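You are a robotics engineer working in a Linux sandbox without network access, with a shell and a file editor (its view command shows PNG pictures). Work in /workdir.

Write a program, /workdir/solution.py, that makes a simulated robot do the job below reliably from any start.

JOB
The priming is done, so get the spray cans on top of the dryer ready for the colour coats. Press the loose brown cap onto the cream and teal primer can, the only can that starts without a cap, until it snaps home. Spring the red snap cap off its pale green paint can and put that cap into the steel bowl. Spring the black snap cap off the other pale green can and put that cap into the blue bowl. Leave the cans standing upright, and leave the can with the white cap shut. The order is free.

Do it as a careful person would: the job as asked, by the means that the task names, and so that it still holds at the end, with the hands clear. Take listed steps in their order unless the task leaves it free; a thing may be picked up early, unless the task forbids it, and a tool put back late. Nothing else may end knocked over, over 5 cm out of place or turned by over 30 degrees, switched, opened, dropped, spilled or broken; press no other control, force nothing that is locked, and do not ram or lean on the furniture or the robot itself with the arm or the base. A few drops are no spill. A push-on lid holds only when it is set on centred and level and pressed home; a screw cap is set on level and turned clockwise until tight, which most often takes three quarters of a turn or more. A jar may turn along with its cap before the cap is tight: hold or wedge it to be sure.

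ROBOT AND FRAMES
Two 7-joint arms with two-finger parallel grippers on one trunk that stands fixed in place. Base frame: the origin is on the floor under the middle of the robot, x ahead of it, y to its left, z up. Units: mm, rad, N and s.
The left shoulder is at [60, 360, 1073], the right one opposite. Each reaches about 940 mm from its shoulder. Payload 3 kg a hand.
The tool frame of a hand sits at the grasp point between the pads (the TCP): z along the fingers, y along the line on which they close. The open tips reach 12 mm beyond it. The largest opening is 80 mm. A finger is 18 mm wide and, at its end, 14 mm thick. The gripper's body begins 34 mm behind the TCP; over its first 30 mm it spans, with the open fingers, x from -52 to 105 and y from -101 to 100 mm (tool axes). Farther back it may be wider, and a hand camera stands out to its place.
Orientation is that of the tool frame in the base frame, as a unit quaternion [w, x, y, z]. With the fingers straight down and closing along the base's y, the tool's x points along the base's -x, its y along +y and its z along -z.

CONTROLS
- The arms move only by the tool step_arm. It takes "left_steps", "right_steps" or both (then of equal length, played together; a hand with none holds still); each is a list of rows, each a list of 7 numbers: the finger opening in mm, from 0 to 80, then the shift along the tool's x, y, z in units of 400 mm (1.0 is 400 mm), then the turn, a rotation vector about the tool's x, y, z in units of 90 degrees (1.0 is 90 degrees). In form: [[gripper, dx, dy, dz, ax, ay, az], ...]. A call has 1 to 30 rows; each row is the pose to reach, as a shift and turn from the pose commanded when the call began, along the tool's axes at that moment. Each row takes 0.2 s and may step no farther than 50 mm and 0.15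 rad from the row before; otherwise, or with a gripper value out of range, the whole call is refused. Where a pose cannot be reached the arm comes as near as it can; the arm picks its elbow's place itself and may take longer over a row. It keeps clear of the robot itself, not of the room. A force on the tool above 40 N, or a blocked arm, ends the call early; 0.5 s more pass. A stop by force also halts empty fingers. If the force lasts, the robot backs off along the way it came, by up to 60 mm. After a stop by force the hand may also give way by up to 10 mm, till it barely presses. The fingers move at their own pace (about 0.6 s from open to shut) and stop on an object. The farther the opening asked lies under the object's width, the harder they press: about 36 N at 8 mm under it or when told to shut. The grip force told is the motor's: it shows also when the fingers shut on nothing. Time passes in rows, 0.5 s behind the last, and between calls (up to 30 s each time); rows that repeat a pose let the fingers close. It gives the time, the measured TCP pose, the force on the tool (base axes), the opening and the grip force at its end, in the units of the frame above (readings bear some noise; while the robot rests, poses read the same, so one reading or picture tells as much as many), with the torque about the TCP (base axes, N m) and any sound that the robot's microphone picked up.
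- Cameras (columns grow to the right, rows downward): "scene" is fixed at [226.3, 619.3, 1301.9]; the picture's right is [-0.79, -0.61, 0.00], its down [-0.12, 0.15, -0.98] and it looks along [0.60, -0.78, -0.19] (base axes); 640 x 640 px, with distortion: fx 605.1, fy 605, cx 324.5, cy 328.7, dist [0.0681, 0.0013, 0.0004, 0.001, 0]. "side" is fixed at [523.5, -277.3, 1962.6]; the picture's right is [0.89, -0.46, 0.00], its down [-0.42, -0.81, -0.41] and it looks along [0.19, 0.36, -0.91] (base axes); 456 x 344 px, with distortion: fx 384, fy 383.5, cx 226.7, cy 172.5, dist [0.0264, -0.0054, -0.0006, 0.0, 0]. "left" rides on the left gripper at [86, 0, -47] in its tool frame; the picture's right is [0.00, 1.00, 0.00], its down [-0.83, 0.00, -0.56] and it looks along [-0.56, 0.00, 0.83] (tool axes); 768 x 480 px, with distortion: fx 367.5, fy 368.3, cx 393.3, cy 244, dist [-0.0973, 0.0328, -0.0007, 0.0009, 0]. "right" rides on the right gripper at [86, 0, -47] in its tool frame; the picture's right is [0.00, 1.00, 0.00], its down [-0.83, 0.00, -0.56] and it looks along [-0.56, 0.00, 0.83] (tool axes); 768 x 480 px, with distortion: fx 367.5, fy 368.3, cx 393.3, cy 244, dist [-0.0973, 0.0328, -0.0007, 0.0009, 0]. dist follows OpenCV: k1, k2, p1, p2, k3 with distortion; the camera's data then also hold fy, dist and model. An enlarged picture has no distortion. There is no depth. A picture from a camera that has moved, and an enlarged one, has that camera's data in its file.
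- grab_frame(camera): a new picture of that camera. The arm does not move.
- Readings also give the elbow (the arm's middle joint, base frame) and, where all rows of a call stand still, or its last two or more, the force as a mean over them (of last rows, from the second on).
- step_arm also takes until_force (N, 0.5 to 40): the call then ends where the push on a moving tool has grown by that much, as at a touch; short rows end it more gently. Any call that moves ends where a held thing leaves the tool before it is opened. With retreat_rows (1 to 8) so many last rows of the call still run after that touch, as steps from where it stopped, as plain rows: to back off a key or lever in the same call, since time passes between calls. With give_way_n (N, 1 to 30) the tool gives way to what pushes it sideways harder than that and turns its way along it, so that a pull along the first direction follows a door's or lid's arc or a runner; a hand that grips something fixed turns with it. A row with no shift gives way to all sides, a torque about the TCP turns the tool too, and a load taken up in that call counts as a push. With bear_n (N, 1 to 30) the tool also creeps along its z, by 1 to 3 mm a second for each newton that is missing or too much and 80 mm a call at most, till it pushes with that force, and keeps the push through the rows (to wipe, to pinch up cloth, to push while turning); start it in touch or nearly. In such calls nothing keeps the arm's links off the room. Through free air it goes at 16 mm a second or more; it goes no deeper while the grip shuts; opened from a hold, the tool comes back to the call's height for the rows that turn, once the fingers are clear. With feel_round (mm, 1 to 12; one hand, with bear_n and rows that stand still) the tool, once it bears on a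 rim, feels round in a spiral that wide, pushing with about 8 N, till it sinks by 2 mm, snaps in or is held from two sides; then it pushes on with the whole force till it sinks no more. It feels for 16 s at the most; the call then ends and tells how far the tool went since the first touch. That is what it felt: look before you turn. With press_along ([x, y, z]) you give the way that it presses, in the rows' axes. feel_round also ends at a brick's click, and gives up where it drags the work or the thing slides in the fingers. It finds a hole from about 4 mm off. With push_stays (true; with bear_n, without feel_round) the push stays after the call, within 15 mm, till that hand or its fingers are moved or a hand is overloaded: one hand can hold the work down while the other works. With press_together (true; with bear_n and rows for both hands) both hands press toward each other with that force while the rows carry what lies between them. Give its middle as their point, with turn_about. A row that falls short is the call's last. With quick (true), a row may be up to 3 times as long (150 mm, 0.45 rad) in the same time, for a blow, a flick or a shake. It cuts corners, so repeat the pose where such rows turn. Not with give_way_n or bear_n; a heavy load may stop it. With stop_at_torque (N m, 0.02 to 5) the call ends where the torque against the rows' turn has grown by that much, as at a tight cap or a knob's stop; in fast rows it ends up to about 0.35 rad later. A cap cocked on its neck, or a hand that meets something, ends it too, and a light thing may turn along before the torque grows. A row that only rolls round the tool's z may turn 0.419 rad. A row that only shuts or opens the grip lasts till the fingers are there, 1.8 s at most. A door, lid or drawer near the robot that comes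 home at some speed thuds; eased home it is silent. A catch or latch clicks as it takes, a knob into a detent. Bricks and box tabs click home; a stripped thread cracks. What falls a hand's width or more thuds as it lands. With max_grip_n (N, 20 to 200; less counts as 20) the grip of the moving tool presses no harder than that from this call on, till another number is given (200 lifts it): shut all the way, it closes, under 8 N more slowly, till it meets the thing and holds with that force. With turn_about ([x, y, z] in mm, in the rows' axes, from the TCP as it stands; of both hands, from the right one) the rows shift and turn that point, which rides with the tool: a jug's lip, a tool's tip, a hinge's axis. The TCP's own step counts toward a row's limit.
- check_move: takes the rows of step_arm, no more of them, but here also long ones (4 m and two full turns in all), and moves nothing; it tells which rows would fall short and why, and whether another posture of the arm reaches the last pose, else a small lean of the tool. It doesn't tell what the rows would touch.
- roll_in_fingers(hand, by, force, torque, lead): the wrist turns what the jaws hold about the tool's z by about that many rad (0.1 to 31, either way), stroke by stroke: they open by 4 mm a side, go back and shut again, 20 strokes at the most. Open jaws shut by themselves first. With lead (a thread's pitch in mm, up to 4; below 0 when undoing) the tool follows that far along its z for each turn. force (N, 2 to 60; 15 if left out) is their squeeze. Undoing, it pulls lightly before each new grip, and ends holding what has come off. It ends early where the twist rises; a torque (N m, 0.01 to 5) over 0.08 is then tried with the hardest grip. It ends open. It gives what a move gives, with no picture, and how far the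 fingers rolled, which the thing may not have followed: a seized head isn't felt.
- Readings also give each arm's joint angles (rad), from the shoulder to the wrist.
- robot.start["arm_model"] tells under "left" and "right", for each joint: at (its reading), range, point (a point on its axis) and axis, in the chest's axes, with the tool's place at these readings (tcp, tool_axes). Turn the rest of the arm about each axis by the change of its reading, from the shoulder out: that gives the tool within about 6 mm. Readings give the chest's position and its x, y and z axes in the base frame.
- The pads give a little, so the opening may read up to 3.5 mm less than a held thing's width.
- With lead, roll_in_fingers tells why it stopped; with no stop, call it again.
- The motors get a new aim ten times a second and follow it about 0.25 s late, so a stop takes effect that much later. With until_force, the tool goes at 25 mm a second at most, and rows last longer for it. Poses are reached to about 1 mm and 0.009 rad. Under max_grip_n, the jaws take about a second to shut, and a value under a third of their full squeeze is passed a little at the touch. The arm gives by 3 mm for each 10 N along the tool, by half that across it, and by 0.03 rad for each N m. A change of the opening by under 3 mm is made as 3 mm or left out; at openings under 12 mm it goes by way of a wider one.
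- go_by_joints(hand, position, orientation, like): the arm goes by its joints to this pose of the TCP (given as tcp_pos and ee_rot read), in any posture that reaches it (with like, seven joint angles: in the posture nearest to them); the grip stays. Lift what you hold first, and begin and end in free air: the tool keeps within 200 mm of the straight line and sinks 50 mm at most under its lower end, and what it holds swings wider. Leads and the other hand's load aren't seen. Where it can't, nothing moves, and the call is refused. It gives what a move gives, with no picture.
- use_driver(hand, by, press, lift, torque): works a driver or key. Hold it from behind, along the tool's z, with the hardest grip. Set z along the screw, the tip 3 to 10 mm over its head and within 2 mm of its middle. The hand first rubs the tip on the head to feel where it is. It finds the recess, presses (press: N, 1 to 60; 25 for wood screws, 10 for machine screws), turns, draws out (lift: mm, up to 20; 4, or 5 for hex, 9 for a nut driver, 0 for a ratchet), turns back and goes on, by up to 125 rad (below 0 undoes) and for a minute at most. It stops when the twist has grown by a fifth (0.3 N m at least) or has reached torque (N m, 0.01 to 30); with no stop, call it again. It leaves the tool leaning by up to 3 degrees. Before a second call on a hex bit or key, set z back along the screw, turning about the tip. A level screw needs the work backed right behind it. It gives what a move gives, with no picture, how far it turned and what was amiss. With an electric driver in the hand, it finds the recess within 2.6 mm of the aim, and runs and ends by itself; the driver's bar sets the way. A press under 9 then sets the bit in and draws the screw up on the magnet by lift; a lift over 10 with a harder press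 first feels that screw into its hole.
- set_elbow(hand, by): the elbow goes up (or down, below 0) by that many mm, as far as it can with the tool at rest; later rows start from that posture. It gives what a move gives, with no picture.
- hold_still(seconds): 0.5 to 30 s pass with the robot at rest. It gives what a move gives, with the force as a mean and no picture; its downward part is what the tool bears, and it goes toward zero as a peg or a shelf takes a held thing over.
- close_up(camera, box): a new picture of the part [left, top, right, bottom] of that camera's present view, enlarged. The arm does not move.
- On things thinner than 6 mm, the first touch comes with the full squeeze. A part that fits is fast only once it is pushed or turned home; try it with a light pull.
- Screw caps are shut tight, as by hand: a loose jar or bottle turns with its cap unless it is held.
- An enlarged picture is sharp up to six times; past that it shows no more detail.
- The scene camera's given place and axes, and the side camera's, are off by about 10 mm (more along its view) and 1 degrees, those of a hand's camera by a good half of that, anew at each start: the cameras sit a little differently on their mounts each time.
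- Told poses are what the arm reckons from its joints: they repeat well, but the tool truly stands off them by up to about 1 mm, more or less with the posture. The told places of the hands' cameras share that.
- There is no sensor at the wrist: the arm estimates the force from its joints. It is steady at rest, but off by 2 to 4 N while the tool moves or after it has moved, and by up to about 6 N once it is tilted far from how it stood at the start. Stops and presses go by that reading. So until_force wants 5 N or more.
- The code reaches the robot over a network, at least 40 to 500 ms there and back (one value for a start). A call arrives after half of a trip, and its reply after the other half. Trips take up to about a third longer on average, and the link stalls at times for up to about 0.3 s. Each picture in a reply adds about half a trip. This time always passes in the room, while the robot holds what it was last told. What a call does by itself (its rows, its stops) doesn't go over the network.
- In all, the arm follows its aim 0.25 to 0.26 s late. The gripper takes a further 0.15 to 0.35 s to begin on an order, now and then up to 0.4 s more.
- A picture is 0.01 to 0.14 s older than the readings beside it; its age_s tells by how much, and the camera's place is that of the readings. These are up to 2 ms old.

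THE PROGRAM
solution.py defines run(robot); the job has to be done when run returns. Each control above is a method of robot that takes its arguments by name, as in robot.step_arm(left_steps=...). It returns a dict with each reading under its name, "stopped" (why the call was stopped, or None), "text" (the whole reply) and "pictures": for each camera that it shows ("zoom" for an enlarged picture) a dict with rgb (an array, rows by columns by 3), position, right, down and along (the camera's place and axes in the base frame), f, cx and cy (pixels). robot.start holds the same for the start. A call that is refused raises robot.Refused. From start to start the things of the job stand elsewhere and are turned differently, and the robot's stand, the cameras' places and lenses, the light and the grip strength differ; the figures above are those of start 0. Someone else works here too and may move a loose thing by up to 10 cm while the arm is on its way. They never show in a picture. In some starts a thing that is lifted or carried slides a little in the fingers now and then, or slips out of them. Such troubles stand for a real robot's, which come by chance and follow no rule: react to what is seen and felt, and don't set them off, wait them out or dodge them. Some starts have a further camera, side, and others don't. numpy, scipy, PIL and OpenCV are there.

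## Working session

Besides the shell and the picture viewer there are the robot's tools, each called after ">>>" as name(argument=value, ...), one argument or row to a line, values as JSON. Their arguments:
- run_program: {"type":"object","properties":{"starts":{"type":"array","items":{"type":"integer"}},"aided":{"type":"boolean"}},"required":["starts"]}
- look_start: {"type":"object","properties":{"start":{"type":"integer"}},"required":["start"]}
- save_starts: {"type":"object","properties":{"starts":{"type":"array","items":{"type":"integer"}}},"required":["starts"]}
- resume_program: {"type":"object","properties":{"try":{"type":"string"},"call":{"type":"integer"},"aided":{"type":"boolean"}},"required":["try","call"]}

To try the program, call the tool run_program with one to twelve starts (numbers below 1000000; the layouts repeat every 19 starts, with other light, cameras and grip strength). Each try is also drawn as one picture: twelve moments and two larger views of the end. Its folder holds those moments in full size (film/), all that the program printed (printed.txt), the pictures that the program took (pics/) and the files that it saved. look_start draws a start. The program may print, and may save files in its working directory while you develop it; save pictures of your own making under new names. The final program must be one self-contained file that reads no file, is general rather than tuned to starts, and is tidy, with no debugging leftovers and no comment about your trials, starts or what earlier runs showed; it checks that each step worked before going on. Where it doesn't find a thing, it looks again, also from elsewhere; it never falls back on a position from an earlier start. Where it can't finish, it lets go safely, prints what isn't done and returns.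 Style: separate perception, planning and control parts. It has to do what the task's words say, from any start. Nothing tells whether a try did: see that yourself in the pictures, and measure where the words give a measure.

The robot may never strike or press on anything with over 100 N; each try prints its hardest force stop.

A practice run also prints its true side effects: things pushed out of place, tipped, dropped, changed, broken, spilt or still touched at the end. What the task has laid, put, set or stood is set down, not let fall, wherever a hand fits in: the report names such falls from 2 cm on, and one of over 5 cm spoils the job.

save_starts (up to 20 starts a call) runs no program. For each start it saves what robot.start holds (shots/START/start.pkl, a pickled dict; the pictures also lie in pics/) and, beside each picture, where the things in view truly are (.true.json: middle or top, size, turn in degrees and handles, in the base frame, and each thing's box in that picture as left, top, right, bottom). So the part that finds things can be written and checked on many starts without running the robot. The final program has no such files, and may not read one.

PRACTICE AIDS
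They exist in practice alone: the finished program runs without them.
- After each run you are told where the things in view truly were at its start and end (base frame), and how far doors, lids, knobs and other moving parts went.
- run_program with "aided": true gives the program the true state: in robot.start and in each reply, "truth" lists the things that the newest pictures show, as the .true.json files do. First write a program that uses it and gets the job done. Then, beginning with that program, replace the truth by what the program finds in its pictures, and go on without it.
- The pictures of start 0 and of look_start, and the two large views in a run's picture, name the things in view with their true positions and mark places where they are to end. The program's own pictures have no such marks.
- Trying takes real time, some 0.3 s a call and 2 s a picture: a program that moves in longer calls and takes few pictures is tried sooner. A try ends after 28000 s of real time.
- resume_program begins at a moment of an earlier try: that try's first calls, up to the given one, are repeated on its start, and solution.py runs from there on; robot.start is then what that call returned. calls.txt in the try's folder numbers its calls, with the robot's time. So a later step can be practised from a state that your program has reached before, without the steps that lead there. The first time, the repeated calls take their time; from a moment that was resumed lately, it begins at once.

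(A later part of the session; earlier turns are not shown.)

```bash
cd /workdir && cat dev/src/c_plan.py
```

```text
# ======================================================================================
# Planning
# ======================================================================================

def ball_row(first, last, radius, count):
    return [(*point, radius) for point in np.linspace(first, last, count)]


# The right arm as balls (x, y, z, radius) in the frames of its links; the left is its mirror image.
LINK_BALLS = {
    "upper arm": ball_row((0, 0, 60), (0, 0, 230), 57, 4) + [(35, 35, 275, 55)]
    + ball_row((82.5, -56, 316), (82.5, 56, 316), 56, 3),
    "elbow": [(-45, -35, 40, 55), (-82.5, 0, 85, 57)],
    "forearm": [(0, 0, -260, 57), (0, 0, -215, 57), (0, 40, -185, 42), (0, 62, -152, 38), (0, 85, -120, 34),
                (0, 90, -85, 34), (0, 88, -50, 38), (0, 80, 0, 52), (0, 35, 0, 48)],
    "wrist": [(0, -8, 0, 50), (-45, 0, 5, 46)] + ball_row((-88, 0, -42), (-88, 0, 70), 46, 5),
    "hand": ball_row((0, -82, -54), (0, 82, -54), 21, 9) + ball_row((0, -75, -82), (0, 75, -82), 28, 7)
    + [(0, -92, -44, 11), (0, 92, -44, 11), (0, 70, -115, 20), (-14, -68, -130, 25), (14, -68, -130, 25)]
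    + [(94, 0, -65, 23), (68, 0, -80, 12), (40, 0, -92, 12)]
    + [(-38, y, z, 18) for y in (-14, 14) for z in (-55, -72)]
    + [(0, side * y, z, 11) for side in (-1, 1) for y, z in ((47, 3), (48, -10), (56, -25))],
}
ARM_TO_ARM = 8.0               # the arms keep this much farther from each other than from things
LEAST_GAP, AMPLE_GAP = 3.0, 25.0
CAP_REACH = 41.0               # radius of the ball round a cap


class Arm:
    """Kinematics and shape of one arm. Joint vectors may come in stacks."""
    UPPER, FORE, OFFSET, WRIST, HAND = 316.0, 384.0, 82.5, 88.0, 207.0

    def __init__(self, name, start):
        model = start["arm_model"][name]
        self.name = name
        self.side = float(np.sign(model["axis"][0][2]))
        self.shoulder = np.array(start["chest position"]) + model["point"][0]
        self.limits = np.array(model["range"])
        self.links = {link: np.array(balls, float) * [1, self.side, 1, 1] for link, balls in LINK_BALLS.items()}
        self.link_of = np.concatenate([[link] * len(balls) for link, balls in LINK_BALLS.items()])

    def bearing(self, xy):
        return np.arctan2(xy[1] - self.shoulder[1], xy[0] - self.shoulder[0])

    def chain(self, q):
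        """The links' axes after each joint, and the places of elbow, wrist and tool."""
        axes = [rot_z(self.side * q[..., 0])]
        for joint in range(1, 7):
            axes.append(axes[-1] @ (rot_y(q[..., joint]) if joint % 2 else rot_z(self.side * q[..., joint])))
        elbow = self.shoulder + axes[2] @ [self.OFFSET, 0, self.UPPER]
        wrist = elbow + axes[3] @ [-self.OFFSET, 0, self.FORE]
        return axes, elbow, wrist, wrist + axes[5] @ [-self.WRIST, 0, self.HAND]

    def pose(self, q):
        axes, _, _, tool = self.chain(q)
        return tool, axes[6]

    def balls(self, q, grasp=None):
        """Middles and radii of the balls that wrap the arm and, last, the cap that its hand holds."""
        axes, elbow, wrist, tool = self.chain(q)
        frames = [(self.shoulder, axes[2]), (elbow, axes[3]), (wrist, axes[4]), (wrist, axes[5]),
                  (tool, axes[6]), (tool, axes[6])]
        shapes = [*self.links.values()] + ([np.array([(*grasp.middle, CAP_REACH)])] if grasp else [])
        middles = [origin[..., None, :] + shape[:, :3] @ np.swapaxes(rotation, -1, -2)
                   for (origin, rotation), shape in zip(frames, shapes)]
        return np.concatenate(middles, -2), np.concatenate([shape[:, 3] for shape in shapes])

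    def joint_room(self, q):
        """How far the joints are from their stops and the elbow from lying straight."""
        room = np.minimum(q - self.limits[:, 0], self.limits[:, 1] - q).min(-1)
        return np.minimum(room, q[..., 3] - 0.5)

    def inverse(self, tool, axes, roll):
        """The postures that reach the poses with these angles of the last joint, and whose pose each is."""
        wrist_axes = axes @ rot_z(-self.side * roll)
        reach = tool - wrist_axes @ [-self.WRIST, 0, self.HAND] - self.shoulder
        upper, fore = np.hypot(self.OFFSET, self.UPPER), np.hypot(self.OFFSET, self.FORE)
        bend = (norm(reach) ** 2 - upper ** 2 - fore ** 2) / (2 * upper * fore)
        index = np.flatnonzero(abs(bend) < 1)
        wrist_axes, reach, roll = wrist_axes[index], reach[index], roll[index]
        elbow = np.arctan(self.OFFSET / self.UPPER) + np.arctan(self.OFFSET / self.FORE) + np.arccos(bend[index])
        in_fore = rot_y(-elbow) @ [self.OFFSET, 0, self.UPPER] + [-self.OFFSET, 0, self.FORE]
        in_wrist = turn(np.swapaxes(wrist_axes, -1, -2), reach)
        cosine = in_fore[:, 2] / np.hypot(in_wrist[:, 0], in_wrist[:, 2])
        postures = []
        for branch in (1, -1):
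            pitch = wrap(np.arctan2(-in_wrist[:, 0], in_wrist[:, 2]) + branch * np.arccos(cosine.clip(-1, 1)), -1.8)
            pitched = turn(rot_y(pitch), in_wrist)
            twist = wrap(np.arctan2(0, in_fore[:, 0]) - np.arctan2(pitched[:, 1], pitched[:, 0]))
            m = wrist_axes @ rot_y(-pitch) @ rot_z(-twist) @ rot_y(-elbow)
            for lean in (1, -1):
                postures.append(np.stack([
                    self.side * np.arctan2(lean * m[:, 1, 2], lean * m[:, 0, 2]),
                    lean * np.arccos(m[:, 2, 2].clip(-1, 1)),
                    self.side * np.arctan2(lean * m[:, 2, 1], -lean * m[:, 2, 0]),
                    elbow, self.side * twist, pitch, roll], -1))
        q = np.vstack(postures)
        good = np.tile(abs(cosine) < 1, 4) & (self.joint_room(q) > 0.08) & (abs(q[:, [0, 2]]).max(1) < 1.9)
        return q[good], np.tile(index, 4)[good]

    def slide(self, q, shift):
        """The postures passed, with the least joint motion, as the tool shifts; and whether it gets to each."""
        start, start_axes = self.pose(q)
        count = int(np.ceil(np.max(norm(shift)) / 18.0)) or 1
        passed, sound = [q], [np.ones(q.shape[:-1], bool)]
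        for step in range(1, count + 1):
            aim = start + shift * step / count
            for _ in range(2):
                axes, elbow, wrist, tool = self.chain(q)
                spins = np.stack([a[..., 1] if j % 2 else self.side * a[..., 2] for j, a in enumerate(axes)], -2)
                levers = np.stack([tool - self.shoulder] * 3 + [tool - elbow] + [tool - wrist] * 2 + [0 * tool], -2)
                jacobian = np.concatenate([np.cross(spins, levers) / 1000, spins], -1)
                skew = np.cross(np.swapaxes(axes[6], -1, -2), np.swapaxes(start_axes, -1, -2)).sum(-2) / 2
                miss = np.concatenate([(aim - tool) / 1000, skew], -1)
                gram = np.swapaxes(jacobian, -1, -2) @ jacobian + 1e-5 * np.eye(6)
                q = q + (jacobian @ np.linalg.solve(gram, miss[..., None]))[..., 0].clip(-0.3, 0.3)
            sound.append(sound[-1] & (norm(self.pose(q)[0] - aim) < 1) & (self.joint_room(q) > 0.06)
                         & (abs(q - passed[-1]).max(-1) < 0.3))
            passed.append(q)
        return np.stack(passed, -2), np.stack(sound, -1)


def can_cylinders(name, capped):
    """A can as upright cylinders (radius, height)."""
    shoulder = SHOULDER[name]
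    if capped:
        return [(CAN_RADIUS, shoulder + CAP_HEIGHT)]
    return [(CAN_RADIUS, shoulder + 6), (25.0, shoulder + 24), (14.0, shoulder + 45)]


def cylinder_distance(points, xy, radius, height):
    out, over = norm(points[..., :2] - xy) - radius, points[..., 2] - TOP - height
    return np.hypot(out.clip(0), over.clip(0)) + np.maximum(out, over).clip(None, 0)


def bowl_distance(points, xy, height):
    wall = np.array([BOWL_RADIUS - BOWL_FOOT, height])
    section = np.stack([norm(points[..., :2] - xy) - BOWL_FOOT, points[..., 2] - TOP], -1)
    return norm(section - (section @ wall / (wall @ wall)).clip(0, 1)[..., None] * wall)


def world_gap(world, middles, radii, furniture):
    """The least gap between the balls and the room. Bowls are low and steady and may be passed closer."""
    own = world.dryer.to_own(middles).astype(np.float32)
    distance = np.full(own.shape[:-1], 1e3)
    for box in furniture.astype(np.float32):
        out = np.maximum(box[0::2] - own, own - box[1::2])
        distance = np.minimum(distance, norm(out.clip(0)) + out.max(-1).clip(None, 0))
    for name, xy in world.cans.items():
        for radius, height in can_cylinders(name, name in world.capped):
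            distance = np.minimum(distance, cylinder_distance(middles, xy, radius, height))
    for cap in world.caps.values():
        radius, height = (CAP_RADIUS, CAP_HEIGHT) if abs(cap.axis[2]) > 0.9 else (CAP_REACH, 2 * CAP_RADIUS)
        distance = np.minimum(distance, cylinder_distance(middles, cap.middle[:2], radius, height))
    for name, xy in world.bowls.items():
        distance = np.minimum(distance, bowl_distance(middles, xy, BOWL_HEIGHT[name]) + 8)
    return (distance - radii).min(-1)


def balls_gap(middles, radii, other_middles, other_radii):
    """The least gap between two sets of balls."""
    a, b = middles.astype(np.float32), other_middles.astype(np.float32)
    squares = (a * a).sum(-1)[..., None] + (b * b).sum(-1)[..., None, :] - 2 * a @ np.swapaxes(b, -1, -2)
    return (np.sqrt(squares.clip(0)) - radii.astype(np.float32)[:, None] - other_radii.astype(np.float32)).min((-1, -2))


def depth_in_flat_area(world, points):
    own = world.dryer.to_own(points)[..., :2]
    return np.minimum(own - FLAT_AREA[0], FLAT_AREA[1] - own).min(-1)


def standing_room(world, xy):
    """How far places on the top are from the nearest thing."""
    things = ([(p, CAN_RADIUS) for p in world.cans.values()] + [(p, BOWL_RADIUS) for p in world.bowls.values()]
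              + [(cap.middle[:2], CAP_REACH) for cap in world.caps.values()])
    return np.min([norm(xy - place) - radius for place, radius in things], 0)


@dataclass
class Space:
    """The room that one arm has. Aloft, it also keeps out of the whole layer in which cans stand."""
    arm: Arm
    world: World
    other: tuple = None        # the other arm's balls
    grasp: Cap = None          # the cap in the hand, in the tool's frame
    aloft: bool = False

    def gap(self, q):
        middles, radii = self.arm.balls(q, self.grasp)
        link = np.append(self.arm.link_of, ["hand"] * bool(self.grasp))
        hand, inner = link == "hand", np.isin(link, ("upper arm", "elbow", "forearm"))
        trunk = np.where(hand | (link == "wrist"), 110, -250)
        gaps = [world_gap(self.world, middles, radii, np.vstack([FURNITURE, CAN_LAYER]) if self.aloft else FURNITURE),
                balls_gap(middles[..., hand, :], radii[hand], middles[..., inner, :], radii[inner]) + 20,
                (middles[..., 0] - radii - trunk).min(-1)]
        if self.other:
            gaps.append(balls_gap(middles, radii, *self.other) - ARM_TO_ARM)
        if self.grasp:
            gaps.append(depth_in_flat_area(self.world, middles[..., -1, :]) + 80)
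        return np.min(gaps, 0)

    def line_is_free(self, a, b, margin):
        ends = self.arm.balls(np.linspace(a, b, 5))[0]
        length = norm(np.diff(ends, axis=0)).max(-1).sum()
        return self.gap(np.linspace(a, b, int(length / 15) + 2)).min() >= margin

    def route(self, start, goal, rng):
        """Postures that lead from start to goal by free straight lines in joint space, or None."""
        ends = self.gap(np.array([start, goal])).min()
        for margin in (min(35.0, ends - 3), min(18.0, ends - 3)):
            path = self._connect(start, goal, margin, rng)
            if path:
                return self._shorten(path, margin, rng)[1:]
        return None

    def _connect(self, start, goal, margin, rng):
        """Grows two random trees towards each other."""
        if self.line_is_free(start, goal, margin):
            return [start, goal]
        trees = [[[start]], [[goal]]]
        for attempt in range(1200):
            grown, other = trees[attempt % 2], trees[1 - attempt % 2]
            aim = start + rng.random() * (goal - start) + rng.normal(0, 0.3 + attempt / 800, 7)
            branch = min(grown, key=lambda b: norm(b[-1] - aim))
            node = branch[-1] + (aim - branch[-1]) * min(1.0, rng.uniform(0.15, 0.8) / norm(aim - branch[-1]))
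            if self.arm.joint_room(node) < 0.1 or not self.line_is_free(branch[-1], node, margin):
                continue
            grown.append(branch + [node])
            facing = min(other, key=lambda b: norm(b[-1] - node))
            if self.line_is_free(node, facing[-1], margin):
                path = grown[-1] + facing[::-1]
                return path[::-1] if attempt % 2 else path
        return None

    def _shorten(self, path, margin, rng):
        for _ in range(25):
            if len(path) < 3:
                break
            i = rng.integers(len(path) - 2)
            j = rng.integers(i + 2, len(path))
            middle = (path[i + 1] + (path[i] + path[j]) / 2) / 2
            if self.line_is_free(path[i], path[j], margin):
                path = path[:i + 1] + path[j:]
            elif self.line_is_free(path[i], middle, margin) and self.line_is_free(middle, path[j], margin):
                path = path[:i + 1] + [middle] + path[j:]
        return path


EASY_POSTURE = np.array([0.2, 0.0, 0.1, 1.6, 0.0, 1.3, -0.8])
POSTURE_COST = np.array([1.0, 2.0, 1.0, 1.0, 1.0, 1.0, 0.3])


def gap_merit(gap, enough=30.0):
    """Merits are reckoned in mm of gap: a narrow gap counts double, and more than enough counts nothing."""
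    return np.minimum(gap, enough) - 1.2 * np.maximum(15 - gap, 0)


def posture_merit(arm, q, gap, enough=30.0):
    cramped = (0.3 - arm.joint_room(q)).clip(0)
    return gap_merit(gap, enough) - 35 * cramped - 0.7 * (q - EASY_POSTURE) ** 2 @ POSTURE_COST


@dataclass
class Reach:
    """A working posture and the two straight ways that lead to it: from a gate aloft, and on from an entry."""
    arm: Arm
    way: np.ndarray            # postures from the working one back to the entry
    values: np.ndarray         # the pose's parameters in its family
    gap: float
    merit: float
    rise: np.ndarray = None    # postures from the entry back to the gate

    @property
    def posture(self):
        return self.way[0]

    @property
    def entry(self):
        return self.way[-1]

    @property
    def gate(self):
        return self.rise[-1]

    @property
    def ease(self):
        return posture_merit(self.arm, self.way, self.gap).min()

    def swept(self):
        middles, radii = self.arm.balls(self.way[::2])
        return middles.reshape(-1, 3), np.tile(radii, len(middles))


def distinct(reaches, count, apart):
    """The best reaches whose postures lie that far apart."""
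    chosen = []
    for reach in sorted(reaches, key=lambda reach: -reach.merit):
        if len(chosen) < count and all(norm(reach.posture - other.posture) > apart for other in chosen):
            chosen.append(reach)
    return chosen
< truncated lines 300-391 >
...OWL_FOR[name]], BOWL_FLOOR, grasp)
    return cap_presses(world, name, grasp)


def waiting_places(world, tilt):
    """Poses aloft over the dryer, for a hand that carries a cap."""
    def poses(x, y, height, yaw, swing):
        places = world.dryer.to_base(np.stack([x, y, TOP + height], -1))
        return places, tool_axes(yaw, swing), UP, -0.1 * height - 10 * abs(swing - tilt)
    return Family("a place to wait", (*FLAT_AREA[0], 290.0, -np.pi, -0.5), (*FLAT_AREA[1], 400.0, np.pi, 0.9), poses,
                  enough=60.0)


# Where the left camera looks at the dryer from (x, y, height over the top), and by how much it is rolled.
LOOKOUTS = [(-170, 650, 520, 0.0), (-80, 400, 540, 0.45), (110, 540, 500, -0.35), (-40, 470, 400, -0.1)]
CAMERA_PLACE, CAMERA_SLANT = np.array([86.0, 0.0, -47.0]), 0.594


def lookouts(arm, dryer, number):
    """Poses from which a hand's camera sees the whole top. The first is where an idle hand stays."""
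    x, y, height, roll = LOOKOUTS[number]
    middle = np.array([DRYER_DEPTH / 2, DRYER_WIDTH / 2, TOP])
    wanted = np.array([x, middle[1] - arm.side * (y - middle[1]), TOP + height])

    def poses(*off):
        off = np.stack(off, -1)
        eyes = dryer.to_base(wanted + off)
        gaze = dryer.to_base(middle) - eyes
        slant = np.arctan2(norm(gaze[:, :2]), -gaze[:, 2])
        axes = tool_axes(np.arctan2(-gaze[:, 1], -gaze[:, 0]) + arm.side * roll, CAMERA_SLANT - slant - 0.1)
        return eyes - axes @ CAMERA_PLACE, axes, UP, -0.15 * norm(off)
    return Family(f"lookout {number}", (-100.0, -80.0, -60.0), (60.0, 80.0, 60.0), poses, enough=45.0)


def is_free_path(world, name, goals, passing=6.0):
    """Whether a can gets to these places in a straight line without coming too close to anything."""
    room = standing_room(world.without([name]), np.linspace(world.cans[name], goals, 12)) - CAN_RADIUS
    return (room >= np.minimum(room[0] - 1, passing)).all(0)


def spots_for_can(world, name):
    """The places near a can to which it can be carried in a straight line, nearest first."""
    offsets = np.mgrid[-180:181:12, -180:181:12].reshape(2, -1).T.astype(float)
    spots = world.cans[name] + offsets[np.argsort(norm(offsets))]
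    room = standing_room(world.without([name]), spots) - CAN_RADIUS
    flat = depth_in_flat_area(world, np.column_stack([spots, 0 * room]))
    return spots[is_free_path(world, name, spots, 15.0) & (room >= min(room[0], 25)) & (flat >= min(flat[0], 0))]


def spot_for_cap(world):
    """A free place on the top that both hands reach."""
    own = np.mgrid[FLAT_AREA[0, 0]:FLAT_AREA[1, 0]:15, FLAT_AREA[0, 1]:FLAT_AREA[1, 1]:15, 0:1].reshape(3, -1).T
    spots = world.dryer.to_base(own)[:, :2]
    return spots[(np.minimum(standing_room(world, spots), 130) - 0.2 * norm(spots - [550, 0])).argmax()]


def moving_cost(length):
    return 0.06 * length + 4 * (length > 0)


def clear_the_way(reach, world, cans, capped, spot_cost):
    """For each of these cans the nearest place where it is out of the reach's way; and what is left of its merit."""
    middles, radii = reach.swept()
    low = middles[:, 2] - radii < TOP + 260
    moves, merit = {}, reach.merit
    for can in cans:
        spots = spots_for_can(world.moved(moves), can)
        gaps = np.min([cylinder_distance(middles[low], spots[:, None], radius, height) - radii[low]
                       for radius, height in can_cylinders(can, can in capped)], (0, 2))
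        lengths = norm(spots - world.cans[can])
        costs = gap_merit(reach.gap, 24) - gap_merit(gaps, min(reach.gap, 24)) + moving_cost(lengths)
        best = (costs + spot_cost(can, spots)).argmin()
        merit -= costs[best]
        if lengths[best] > 0:
            moves[can] = spots[best]
    return moves, merit - sum(spot_cost(can, xy) for can, xy in world.moved(moves).cans.items())


def attempts(function, argument_lists):
    """The results of those calls that meet no trouble."""
    for arguments in argument_lists:
        try:
            yield function(*arguments)
        except Trouble:
            continue


def best_of(options):
    return max(options, key=lambda option: option.merit, default=None)


@dataclass
class Plan:
    """How to get on with a cap: where cans have to go first, and which arm then takes it at which tilt."""
    name: str
    moves: dict
    arm: Arm
    tilt: float
    merit: float
    to_goal: bool = True       # if not, that arm only puts the cap down, to be picked up again


class Planner:
    """Searches for postures by random draws. What did well for a family is drawn again in later searches."""

    def __init__(self, arms):
        self.arms = arms
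        self.rng = np.random.default_rng(0)
        self.favourites = {}

    def other(self, arm):
        return self.arms[arm is self.arms[0]]

    def remember(self, family, reaches):
        for reach in reaches:
            self.favourites.setdefault((reach.arm.name, family.title), []).append(reach.values)

    def reaches(self, space, family):
        """Good postures for a family of poses, best first."""
        arm, space = space.arm, family.near(space)
        low, high = np.append(family.low, arm.limits[6, 0]), np.append(family.high, arm.limits[6, 1])
        parents = self.favourites.get((arm.name, family.title), [])[-100:]
        found = self._try(space, family, self.rng.uniform(low, high, (30000, len(low))))
        found += self._try(space, family, np.clip(parents, low, high)) if parents else []
        for spread in (0.06, 0.02):
            parents = np.array([reach.values for reach in distinct(found, 12, 0.25)])
            if len(parents):
                values = parents[self.rng.integers(len(parents), size=2000)]
                values += self.rng.normal(0, spread, values.shape) * (high - low)
                found += self._try(space, family, values.clip(low, high))
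        found = distinct([reach for reach in found if reach.gap >= LEAST_GAP], 80, 0.1)
        self.remember(family, distinct(found, 5, 0.5))
        return found

    def _try(self, space, family, values):
        arm = space.arm
        places, axes, backs, likings = family.poses(*values[:, :-1].T)
        backs, likings = np.broadcast_to(backs, places.shape), np.broadcast_to(likings, len(places))
        q, index = arm.inverse(places, axes, values[:, -1])
        drawn = np.argsort(self.rng.normal(0, 10, len(q)) - posture_merit(arm, q, 0) - likings[index])[:600]
        q, index = q[drawn], index[drawn]
        if not len(q):
            return []
        best = np.argsort(-posture_merit(arm, q, space.gap(q), family.enough) - likings[index])[:160]
        ways, sound = arm.slide(q[best], backs[index[best]])
        sound = np.flatnonzero(sound[:, -1])[:50]
        ways, index = ways[sound], index[best[sound]]
        gaps = space.gap(ways).min(1)
        merits = posture_merit(arm, ways, gaps[:, None], family.enough).min(1) + likings[index]
        return [Reach(arm, *fields) for fields in zip(ways, values[index], gaps, merits)]

    def rise(self, space, entry):
        """The postures of a straight way from an entry to where the arm may swing freely, or None."""
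        arm = space.arm
        homeward = -heading(arm.bearing(arm.pose(entry)[0]))
        aims = UP + self.rng.uniform(-0.3, 1.5, (24, 1)) * homeward + self.rng.normal(0, 0.3, (24, 3))
        aims[0] = UP
        ways, sound = arm.slide(np.tile(entry, (len(aims), 1)), 360 * aims / norm(aims)[:, None])
        gaps = space.gap(ways)
        least = np.minimum.accumulate(gaps, 1)
        fit = sound & (least >= LEAST_GAP) & (replace(space, aloft=True).gap(ways) >= AMPLE_GAP)
        passed = np.arange(ways.shape[1])
        merit = posture_merit(arm, ways, least) - 0.4 * passed + 0.3 * np.minimum(gaps, 40).cumsum(1) / (passed + 1)
        way, length = np.unravel_index(np.where(fit, merit, -np.inf).argmax(), fit.shape)
        return ways[way, :length + 1] if fit.any() else None

    def _with_rise(self, space, family, reaches):
        for reach in distinct(reaches, 8, 0.25):
            reach.rise = self.rise(space, reach.entry)
            if reach.rise is not None:
                self.remember(family, [reach])
                return reach
        raise Trouble(f"the {space.arm.name} hand has no way to {family.title}")

    def reach(self, space, family):
        return self._with_rise(space, family, self.reaches(space, family))

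    def posture_aloft(self, space, family):
        reaches = self.reaches(replace(space, aloft=True), family)
        if not reaches:
            raise Trouble(f"the {space.arm.name} hand has no way to {family.title}")
        return reaches[0].posture

    def hold(self, holder, name, top_grips):
        """The side grip on a can that leaves most room for the other hand on its cap, and that hand's grip."""
        puller = Space(self.other(holder.arm), holder.world)
        grips = side_grips(holder.arm, holder.world, name)
        holds, pulls = self.reaches(holder, grips), self.reaches(puller, top_grips)
        if not pulls:
            raise Trouble(f"the {puller.arm.name} hand has no way to {top_grips.title}")
        pull_balls = puller.arm.balls(np.array([pull.way[[0, -1]] for pull in pulls]))
        pull_merits = np.array([pull.merit for pull in pulls])
        for hold in holds:
            between = balls_gap(*pull_balls, *holder.arm.balls(hold.posture)).min(1) - ARM_TO_ARM
            hold.merit += (pull_merits + gap_merit(between)).max()
        hold = self._with_rise(holder, grips, holds)
        return hold, self.reach(replace(puller, other=holder.arm.balls(hold.posture)), top_grips)

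    def can_move(self, space, name, goal):
        """The side grip with which a can is best carried to goal, and from which the hand gets away there."""
        arm, grips = space.arm, side_grips(space.arm, space.world, name)
        reaches = self.reaches(space, grips)
        if reaches:
            carry = np.append(goal - space.world.cans[name], 0)
            carries, carried = arm.slide(np.array([reach.posture for reach in reaches]), carry)
            backs, backed = arm.slide(carries[:, -1], -BEFORE_CAN * heading(np.array([r.values[0] for r in reaches])))
            passed = np.hstack([carries, backs])
            gaps = grips.near(space).gap(passed)
            merits = np.minimum(posture_merit(arm, passed, gaps).min(1), [reach.merit for reach in reaches])
            sound = carried[:, -1] & backed[:, -1] & (gaps.min(1) >= LEAST_GAP)
            there = replace(space, world=space.world.moved({name: goal}))
            for k in [k for k in np.argsort(-merits) if sound[k]][:16:2]:
                if self.rise(there, backs[k, -1]) is not None:
                    return self._with_rise(space, grips, [replace(reaches[k], merit=merits[k])])
        raise Trouble(f"the {arm.name} hand cannot move the {name} can")

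    def best_can_move(self, world, name, goal):
        best = best_of(attempts(self.can_move, [(Space(arm, world), name, goal) for arm in self.arms]))
        if best is None:
            raise Trouble(f"no hand can move the {name} can")
        return best

    def _ways_through(self, name, arm, family, world, then, spot_cost=lambda can, spots: 0.0):
        """Plans for a family of poses in the world as it will then be, with cans moved if they stand in the way."""
        then = then.without(family.cans)
        movable = [can for can in ("red", "black", "primer") if can in then.cans]
        plans = []
        for cans in [[]] + [[can] for can in movable] + [movable]:
            options = []
            for reach in distinct(self.reaches(Space(arm, then.without(cans)), family), 8, 0.25):
                moves, merit = clear_the_way(reach, world, cans, then.capped, spot_cost)
                options += [Plan(name, moves, arm, reach.values[1], merit)] if moves or not cans else []
            plans += [best_of(options)] if options else []
            if not cans and plans and plans[0].merit > 15:
                break
        return plans

    def _rehearse(self, plan, world, urge):
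        """The plan with the tilt and the merit that come out when all its moves and grips are worked through."""
        eases, cost = [], 0.0
        for can, goal in plan.moves.items():
            eases.append(self.best_can_move(world, can, goal).merit)
            cost += moving_cost(norm(goal - world.cans[can]))
            world = world.moved({can: goal})
        grips = cap_grips(world, plan.name, plan.tilt, urge)
        if plan.name in world.capped:
            hold, grip = self.hold(Space(self.other(plan.arm), world), plan.name, grips)
            eases.append(hold.ease)
        else:
            grip = self.reach(Space(plan.arm, world), grips)
        grasp = world.cap(plan.name).seen_from(*plan.arm.pose(grip.posture))
        merit = plan.merit
        if plan.to_goal:
            space = Space(plan.arm, world.without(caps=[plan.name]), grasp=grasp)
            merit = self.reach(space, deliveries(world, plan.name, grasp)).merit - cost
        return replace(plan, tilt=grasp.tilt, merit=merit - sum(max(0.0, 16 - ease) for ease in eases + [grip.ease]))

    def _best_rehearsed(self, plans, world, best=None):
        for plan in sorted(plans, key=lambda plan: -plan.merit)[:8]:
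            for urge in (60.0, 8.0):
                if plan.merit < (best.merit + 3 if best else -60):
                    return best
                best = best_of([*attempts(self._rehearse, [(plan, world, urge)]), *filter(None, [best])])
        return best

    def plan(self, world, name):
        """The best plan for bringing a cap to its bowl or onto its can, or at least off its can."""
        plans = []
        for arm in self.arms:
            def too_far(can, spots):
                beyond = (norm(spots - self.other(arm).shoulder[:2]) - HOLD_REACH).clip(0)
                return 0.5 * beyond if can == name and name in world.capped else 0.0
            plans += self._ways_through(name, arm, deliveries(world, name), world, world.without(caps=[name]), too_far)
        first, best = best_of(plans), self._best_rehearsed(plans, world)
        if first and (best is None or best.merit < first.merit - 15):
            plans = []
            for arm in self.arms:
                capped = name in world.capped
                family = side_grips(arm, world, name) if capped else cap_grips(world, name, first.tilt, 3.0)
                for way in self._ways_through(name, arm, family, world, world):
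                    merit = first.merit - max(0.0, 24 - way.merit)
                    taker = self.other(arm) if capped else arm
                    plans += [Plan(name, way.moves, taker, first.tilt, merit),
                              Plan(name, way.moves, taker, 0.2, merit - 12, to_goal=False)]
            best = self._best_rehearsed(plans, world, best)
        if best is None:
            raise Trouble(f"there is no way to get on with the {name} can's cap")
        return best
```

```bash
cd /workdir && cat dev/src/d_ctrl.py dev/src/e_job.py
```

```text
# ======================================================================================
# Control
# ======================================================================================

OPEN, SHUT = 80.0, 0.0
HELD_WIDTHS = (52.0, 69.0)     # what the opening reads on a cap or a can
TOUCH = 8.0                    # N
HARDEST_PUSH = 33.0            # N


class Hand:
    """Moves one arm and keeps its newest readings."""

    def __init__(self, rig, name):
        self.rig, self.name = rig, name
        self.arm = Arm(name, rig.robot.start)
        self.opening = OPEN
        self.cap_name = self.grasp = None      # the cap that it carries, and how that lies in the tool's frame
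        self.way_out = []                      # the shifts that lead back aloft, last first

    def reading(self, what):
        return np.array(self.rig.reply[f"{self.name}_{what}"], float)

    @property
    def place(self):
        return self.reading("tcp_pos")

    @property
    def axes(self):
        return Rotation.from_quat(np.roll(self.reading("ee_rot"), -1)).as_matrix()

    @property
    def posture(self):
        return self.reading("joint angles")

    @property
    def lift(self):
        """The upward force on the tool."""
        return self.reading("contact_force")[2]

    @property
    def holds(self):
        return self.opening == SHUT and HELD_WIDTHS[0] < self.reading("gripper_width") < HELD_WIDTHS[1]

    def balls(self):
        return self.arm.balls(self.posture, self.grasp)

    def feel(self, by, step=20.0, axes=None, rest=0, **options):
        """Shifts the tool in a straight line, step mm a row; tells why it was stopped, if it was."""
        now = self.axes
        along = now.T @ np.asarray(by, float)
        about = np.zeros(3) if axes is None else Rotation.from_matrix(now.T @ axes).as_rotvec()
        count = int(np.clip(np.ceil(max(norm(along) / step, norm(about) / 0.06)), 1, 30 - rest))
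        shares = [*(np.arange(1, count + 1) / count), *[1.0] * rest]
        rows = [[self.opening, *(along * share / 400).tolist(), *(about * share / (np.pi / 2)).tolist()]
                for share in shares]
        stopped = self.rig.call("step_arm", **{f"{self.name}_steps": rows}, **options)["stopped"]
        self.check_cap(stopped)
        return stopped

    def shift(self, by, **how):
        stopped = self.feel(by, **how)
        if stopped:
            raise Trouble(f"the {self.name} hand was {stopped}")

    def check_cap(self, stopped):
        if self.grasp and stopped:
            self.rig.call("hold_still", seconds=1.0)
        if self.grasp and not self.holds:
            name, self.cap_name, self.grasp = self.cap_name, None, None
            raise Trouble(f"the {name} can's cap slipped out of the {self.name} hand")

    def grip(self):
        self.opening = SHUT
        self.feel(np.zeros(3), rest=5)
        if not self.holds:
            raise Trouble(f"the {self.name} hand did not get a grip")

    def release(self):
        self.opening, self.cap_name, self.grasp = OPEN, None, None
        self.feel(np.zeros(3), rest=4)

    def swing(self, goal, longest=0.65):
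        """Follows the straight line in joint space to a posture, in short pieces; tells whether it kept to it."""
        start = self.posture
        for posture in np.linspace(start, goal, int(abs(goal - start).max() / longest) + 2)[1:]:
            place, axes = self.arm.pose(posture)
            try:
                reply = self.rig.call("go_by_joints", hand=self.name, position=place.tolist(), like=posture.tolist(),
                                      orientation=np.roll(Rotation.from_matrix(axes).as_quat(), 1).tolist())
            except Trouble:
                return longest > 0.2 and self.swing(posture, longest / 3) and self.swing(goal)
            self.check_cap(reply["stopped"])
            if reply["stopped"]:
                raise Trouble(f"the {self.name} arm was {reply['stopped']}")
            if abs(self.posture - posture).max() > 0.3:
                return False
        return True


class Rig:
    """The robot: its two hands, its newest reply, and what it has heard."""

    def __init__(self, robot):
        self.robot, self.reply, self.heard = robot, robot.start, ""
        self.hands = {name: Hand(self, name) for name in ("left", "right")}

    def other(self, hand):
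        return self.hands["left" if hand.name == "right" else "right"]

    def call(self, control, **arguments):
        try:
            reply = getattr(self.robot, control)(**arguments)
        except self.robot.Refused as refusal:
            raise Trouble(f"{control} was refused: {refusal}") from None
        if "left_tcp_pos" in reply:
            self.reply = reply
        self.heard += " ".join(line for line in reply["text"].splitlines() if line.startswith("heard"))
        return reply


# ======================================================================================
# The job
# ======================================================================================

CAN_LIFT = 8.0                 # a can is carried this high
STRAYED = 42.0                 # a can that was moved farther than this is put back


class Job:
    """Works through the caps one by one. Between two rounds both hands are empty and at their lookouts."""

    def __init__(self, robot):
        self.rig = Rig(robot)
        self.hands = list(self.rig.hands.values())
        self.planner = Planner([hand.arm for hand in self.hands])
        self.eyes = Eyes(self.rig)
        self.world = None
        self.snapped = False
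        self.homes = {}                        # where the cans stood that have been moved aside

    # ---- moving about ----

    def space(self, hand):
        return Space(hand.arm, self.world, self.rig.other(hand).balls(), hand.grasp)

    def travel(self, hand, goal):
        """Swings the arm to a posture, or at least to its pose, keeping over the cans."""
        for _ in range(6):
            path = replace(self.space(hand), aloft=True).route(hand.posture, goal, self.planner.rng)
            if path is None:
                break
            if all(hand.swing(posture) for posture in path) or norm(hand.place - hand.arm.pose(goal)[0]) < 4:
                return
        raise Trouble(f"the {hand.name} arm found no free path")

    def go_to_lookout(self, hand, number=0):
        family = lookouts(hand.arm, self.world.dryer, number)
        self.travel(hand, self.planner.posture_aloft(self.space(hand), family))

    def way_is_clear(self, hand, family, reach):
        """Whether the hand gets to the reach's pose from where it stands, with things as they are now."""
        place, axes, back = family.pose(reach)
        planned_place, planned_axes = hand.arm.pose(reach.posture)
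        if norm(place - planned_place) > 20 or Rotation.from_matrix(axes.T @ planned_axes).magnitude() > 0.12:
            return False
        space = self.space(hand)
        down, gets_down = hand.arm.slide(hand.posture, place + back - hand.place)
        onward, gets_on = hand.arm.slide(down[-1], -back)
        return (gets_down[-1] and gets_on[-1] and space.gap(down).min() >= 0
                and family.near(space).gap(onward).min() >= min(reach.gap, 14) - 5)

    def approach(self, hand, poses, plan=None):
        """Brings a hand to the entry of one of the poses() and returns that pose. It looks on the way, and
        plans anew if things have moved."""
        for _ in range(5):
            reach = plan() if plan else self.planner.reach(self.space(hand), poses())
            self.travel(hand, reach.gate)
            gate = hand.place
            self.look(*self.hands)
            for _ in range(4):
                if not self.way_is_clear(hand, poses(), reach):
                    break
                place, axes, back = poses().pose(reach)
                if hand.way_out and norm(place + back - hand.place) < 4:
                    hand.shift(place + back - hand.place, axes=axes, rest=1)
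                    hand.way_out.append(back)
                    return place
                hand.way_out = [gate - place - back]
                hand.shift(place + back - hand.place, step=14, axes=axes, rest=1)
                self.look(hand)
            self.withdraw(hand)
        raise Trouble(f"the {hand.name} hand could not get to {poses().title}")

    def back_off(self, hand):
        if len(hand.way_out) > 1:
            hand.shift(hand.way_out.pop(), step=10)

    def withdraw(self, hand):
        self.back_off(hand)
        if hand.way_out:
            rise = self.planner.rise(self.space(hand), hand.posture)
            way_in = hand.way_out.pop()
            hand.shift(way_in if rise is None else hand.arm.pose(rise[-1])[0] - hand.place, step=14)

    def enter(self, hand, place):
        """The last stretch, which ends at once if the hand meets something."""
        start = hand.place
        stopped = hand.feel(place - start, step=5, until_force=TOUCH)
        hand.way_out[-1] = start - hand.place
        if stopped and norm(place - hand.place) > 4:
            raise Trouble(f"the {hand.name} hand met something on its way in")

    # ---- looking ----

    def look(self, *hands):
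        self.eyes.follow(self.world, [self.eyes.view(hand) for hand in hands])

    def survey(self):
        """Looks at everything, from more lookouts as long as something has not been found."""
        views = [self.eyes.view(hand) for hand in self.hands]
        for number in range(1, len(LOOKOUTS) + 1):
            missing = self.eyes.take_stock(self.world, views)
            if not missing or number == len(LOOKOUTS):
                return missing
            views += self.views_from(number)

    def views_from(self, *numbers):
        views = []
        for hand in self.hands:
            for number in numbers:
                for _ in attempts(self.go_to_lookout, [(hand, number)]):
                    views.append(self.eyes.view(hand))
            self.go_to_lookout(hand)
        return views

    def get_ready(self):
        self.world = World(self.eyes.find_dryer())
        for hand in sorted(self.hands, key=lambda hand: -hand.place[2]):
            self.go_to_lookout(hand)
        views = [self.eyes.view(hand) for hand in self.hands] + self.views_from(*range(1, len(LOOKOUTS)))
        self.eyes.calibrate(views)
        self.eyes.take_stock(self.world, views)

    # ---- handling things ----

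    def grip_can(self, hand, name, plan):
        self.enter(hand, self.approach(hand, lambda: side_grips(hand.arm, self.world, name), plan))
        hand.grip()
        across = hand.axes[:2, 1]
        self.world.cans[name] = self.world.cans[name] + across * (across @ (hand.place[:2] - self.world.cans[name]))

    def move_can(self, name, goal):
        """Carries a can just over the top to goal, and stands it there."""
        hand = self.rig.hands[self.planner.best_can_move(self.world, name, goal).arm.name]
        self.grip_can(hand, name, lambda: self.planner.can_move(self.space(hand), name, goal))
        start, height = self.world.cans[name], hand.place[2]
        self.homes.setdefault(name, start)
        offset = start - hand.place[:2]
        try:
            if not is_free_path(self.world, name, goal):
                raise Trouble(f"the {name} can's way is no longer free")
            hand.shift(CAN_LIFT * UP, step=3)
            hand.shift([*(goal - start), 0.0], step=6, rest=1)
        finally:
            hand.feel((height - 1 - hand.place[2]) * UP, step=2, rest=1, until_force=TOUCH)
            self.world.cans[name] = hand.place[:2] + offset
        hand.release()
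        self.withdraw(hand)
        self.go_to_lookout(hand)

    def grip_cap(self, hand, name, tilt):
        self.enter(hand, self.approach(hand, lambda: cap_grips(self.world, name, tilt)))
        grasp = self.world.cap(name).seen_from(hand.place, hand.axes)
        hand.grip()
        return Cap(grasp.middle * [1, 0, 1], grasp.axis)

    def pick_up(self, hand, name, tilt):
        hand.grasp, hand.cap_name = self.grip_cap(hand, name, tilt), name
        del self.world.caps[name]
        self.withdraw(hand)

    def spring_off(self, hand, name, tilt):
        """One hand holds the can down while the other pulls the cap straight up until it pops."""
        holder = self.rig.other(hand)
        self.grip_can(holder, name,
                      lambda: self.planner.hold(self.space(holder), name, cap_grips(self.world, name, tilt))[0])
        grasp = self.grip_cap(hand, name, tilt)
        start, slack = hand.place[2], hand.lift
        self.rig.heard = ""
        for _ in range(16):
            stopped = hand.feel(4 * UP, step=1.5)
            if stopped or "pop" in self.rig.heard or slack - hand.lift > HARDEST_PUSH or not hand.holds:
                break
        if "pop" not in self.rig.heard:
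            hand.feel((start - hand.place[2]) * UP, step=2, until_force=TOUCH + abs(slack - hand.lift))
            raise Trouble(f"the {name} cap did not come off")
        hand.grasp, hand.cap_name = grasp, name
        self.world.capped.remove(name)
        hand.way_out[-1] = (start + OVER_CAP - hand.place[2]) * UP
        self.withdraw(hand)
        holder.release()
        self.back_off(holder)
        aside = replace(self.space(hand), other=holder.arm.balls(holder.arm.slide(holder.posture, 200 * UP)[0][-1]))
        self.travel(hand, self.planner.posture_aloft(aside, waiting_places(self.world, grasp.tilt)))
        self.withdraw(holder)
        self.go_to_lookout(holder)

    def set_down(self, hand, poses):
        """Lowers the carried cap until it touches, and lets it go."""
        place = self.approach(hand, poses)
        self.enter(hand, place + 10 * UP)
        start = hand.place
        hand.feel(place - 4 * UP - start, step=1.5, until_force=6.0)
        hand.way_out[-1] += start - hand.place
        self.world.caps[hand.cap_name] = hand.grasp.carried_by(hand.place, hand.axes)
        hand.release()
        self.withdraw(hand)

    def put_aside(self, hand):
        self.set_down(hand, lambda: cap_drops("a free place", spot_for_cap(self.world), 0.0, hand.grasp, 40.0))

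    def press_on(self, hand):
        """Sets the carried cap on its can and presses, a little harder each time, until it snaps."""
        name = hand.cap_name
        place = self.approach(hand, lambda: cap_presses(self.world, name, hand.grasp))
        self.rig.heard = ""
        self.enter(hand, place + 8 * UP)
        slack, pushed = hand.lift, 0.0
        while "snap" not in self.rig.heard and hand.lift - slack < HARDEST_PUSH and pushed < 50:
            pushed += 3
            if hand.feel(-3 * UP, step=1.5):
                break
        self.snapped = "snap" in self.rig.heard
        hand.feel(max(0.0, pushed - 8 - (place[2] - hand.place[2]) - 2) * UP, step=3)
        hand.way_out[-1] = OVER_CAP * UP
        self.world.capped.add(name)
        hand.release()
        self.withdraw(hand)

    def carry_out(self, plan):
        for name, goal in plan.moves.items():
            self.move_can(name, goal)
        hand = self.rig.hands[plan.arm.name]
        if plan.name in self.world.capped and plan.name in BOWL_FOR:
            self.spring_off(hand, plan.name, plan.tilt)
        else:
            self.pick_up(hand, plan.name, plan.tilt)
        if not plan.to_goal:
            self.put_aside(hand)
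        elif plan.name in BOWL_FOR:
            self.set_down(hand, lambda: deliveries(self.world, plan.name, hand.grasp))
        else:
            self.press_on(hand)
        self.go_to_lookout(hand)

    def let_go(self):
        """After trouble: empties both hands safely and takes them back to their lookouts."""
        lowest_last = sorted(self.hands, key=lambda hand: -hand.place[2])
        for hand in lowest_last:
            if not hand.grasp:
                hand.release()
        for step in (self.withdraw, self.empty_hand, self.go_to_lookout):
            list(attempts(step, [(hand,) for hand in lowest_last * 2]))

    def empty_hand(self, hand):
        if hand.grasp:
            self.go_to_lookout(self.rig.other(hand))
            self.put_aside(hand)
        elif hand.opening == SHUT:
            hand.release()
            self.withdraw(hand)

    # ---- the whole ----

    def undone(self):
        return [name for name in BOWL_FOR if not self.world.is_in_bowl(name)] + ["primer"] * (not self.snapped)

    def strayed(self):
        return [name for name, home in self.homes.items() if norm(self.world.cans[name] - home) > STRAYED]

    def next_plan(self):
        """The paint caps go first, since cans without caps leave more room."""
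        for names in (list(BOWL_FOR), ["primer"]):
            names = [name for name in names if name in self.undone()]
            plan = best_of(attempts(self.planner.plan, [(self.world, name) for name in names]))
            if plan:
                return plan
        raise Trouble("no way to go on was found")

    def work(self):
        self.get_ready()
        for _ in range(10):
            if not self.undone() and not self.strayed():
                break
            try:
                plan = self.next_plan() if self.undone() else None
                if plan:
                    self.carry_out(plan)
                if not plan or plan.to_goal:
                    for name in self.strayed()[::-1]:
                        self.move_can(name, self.homes[name])
            except Trouble as trouble:
                print(f"trouble: {trouble}")
                self.let_go()
            self.survey()
        print("not done:", self.undone())


def run(robot):
    Job(robot).work()
```

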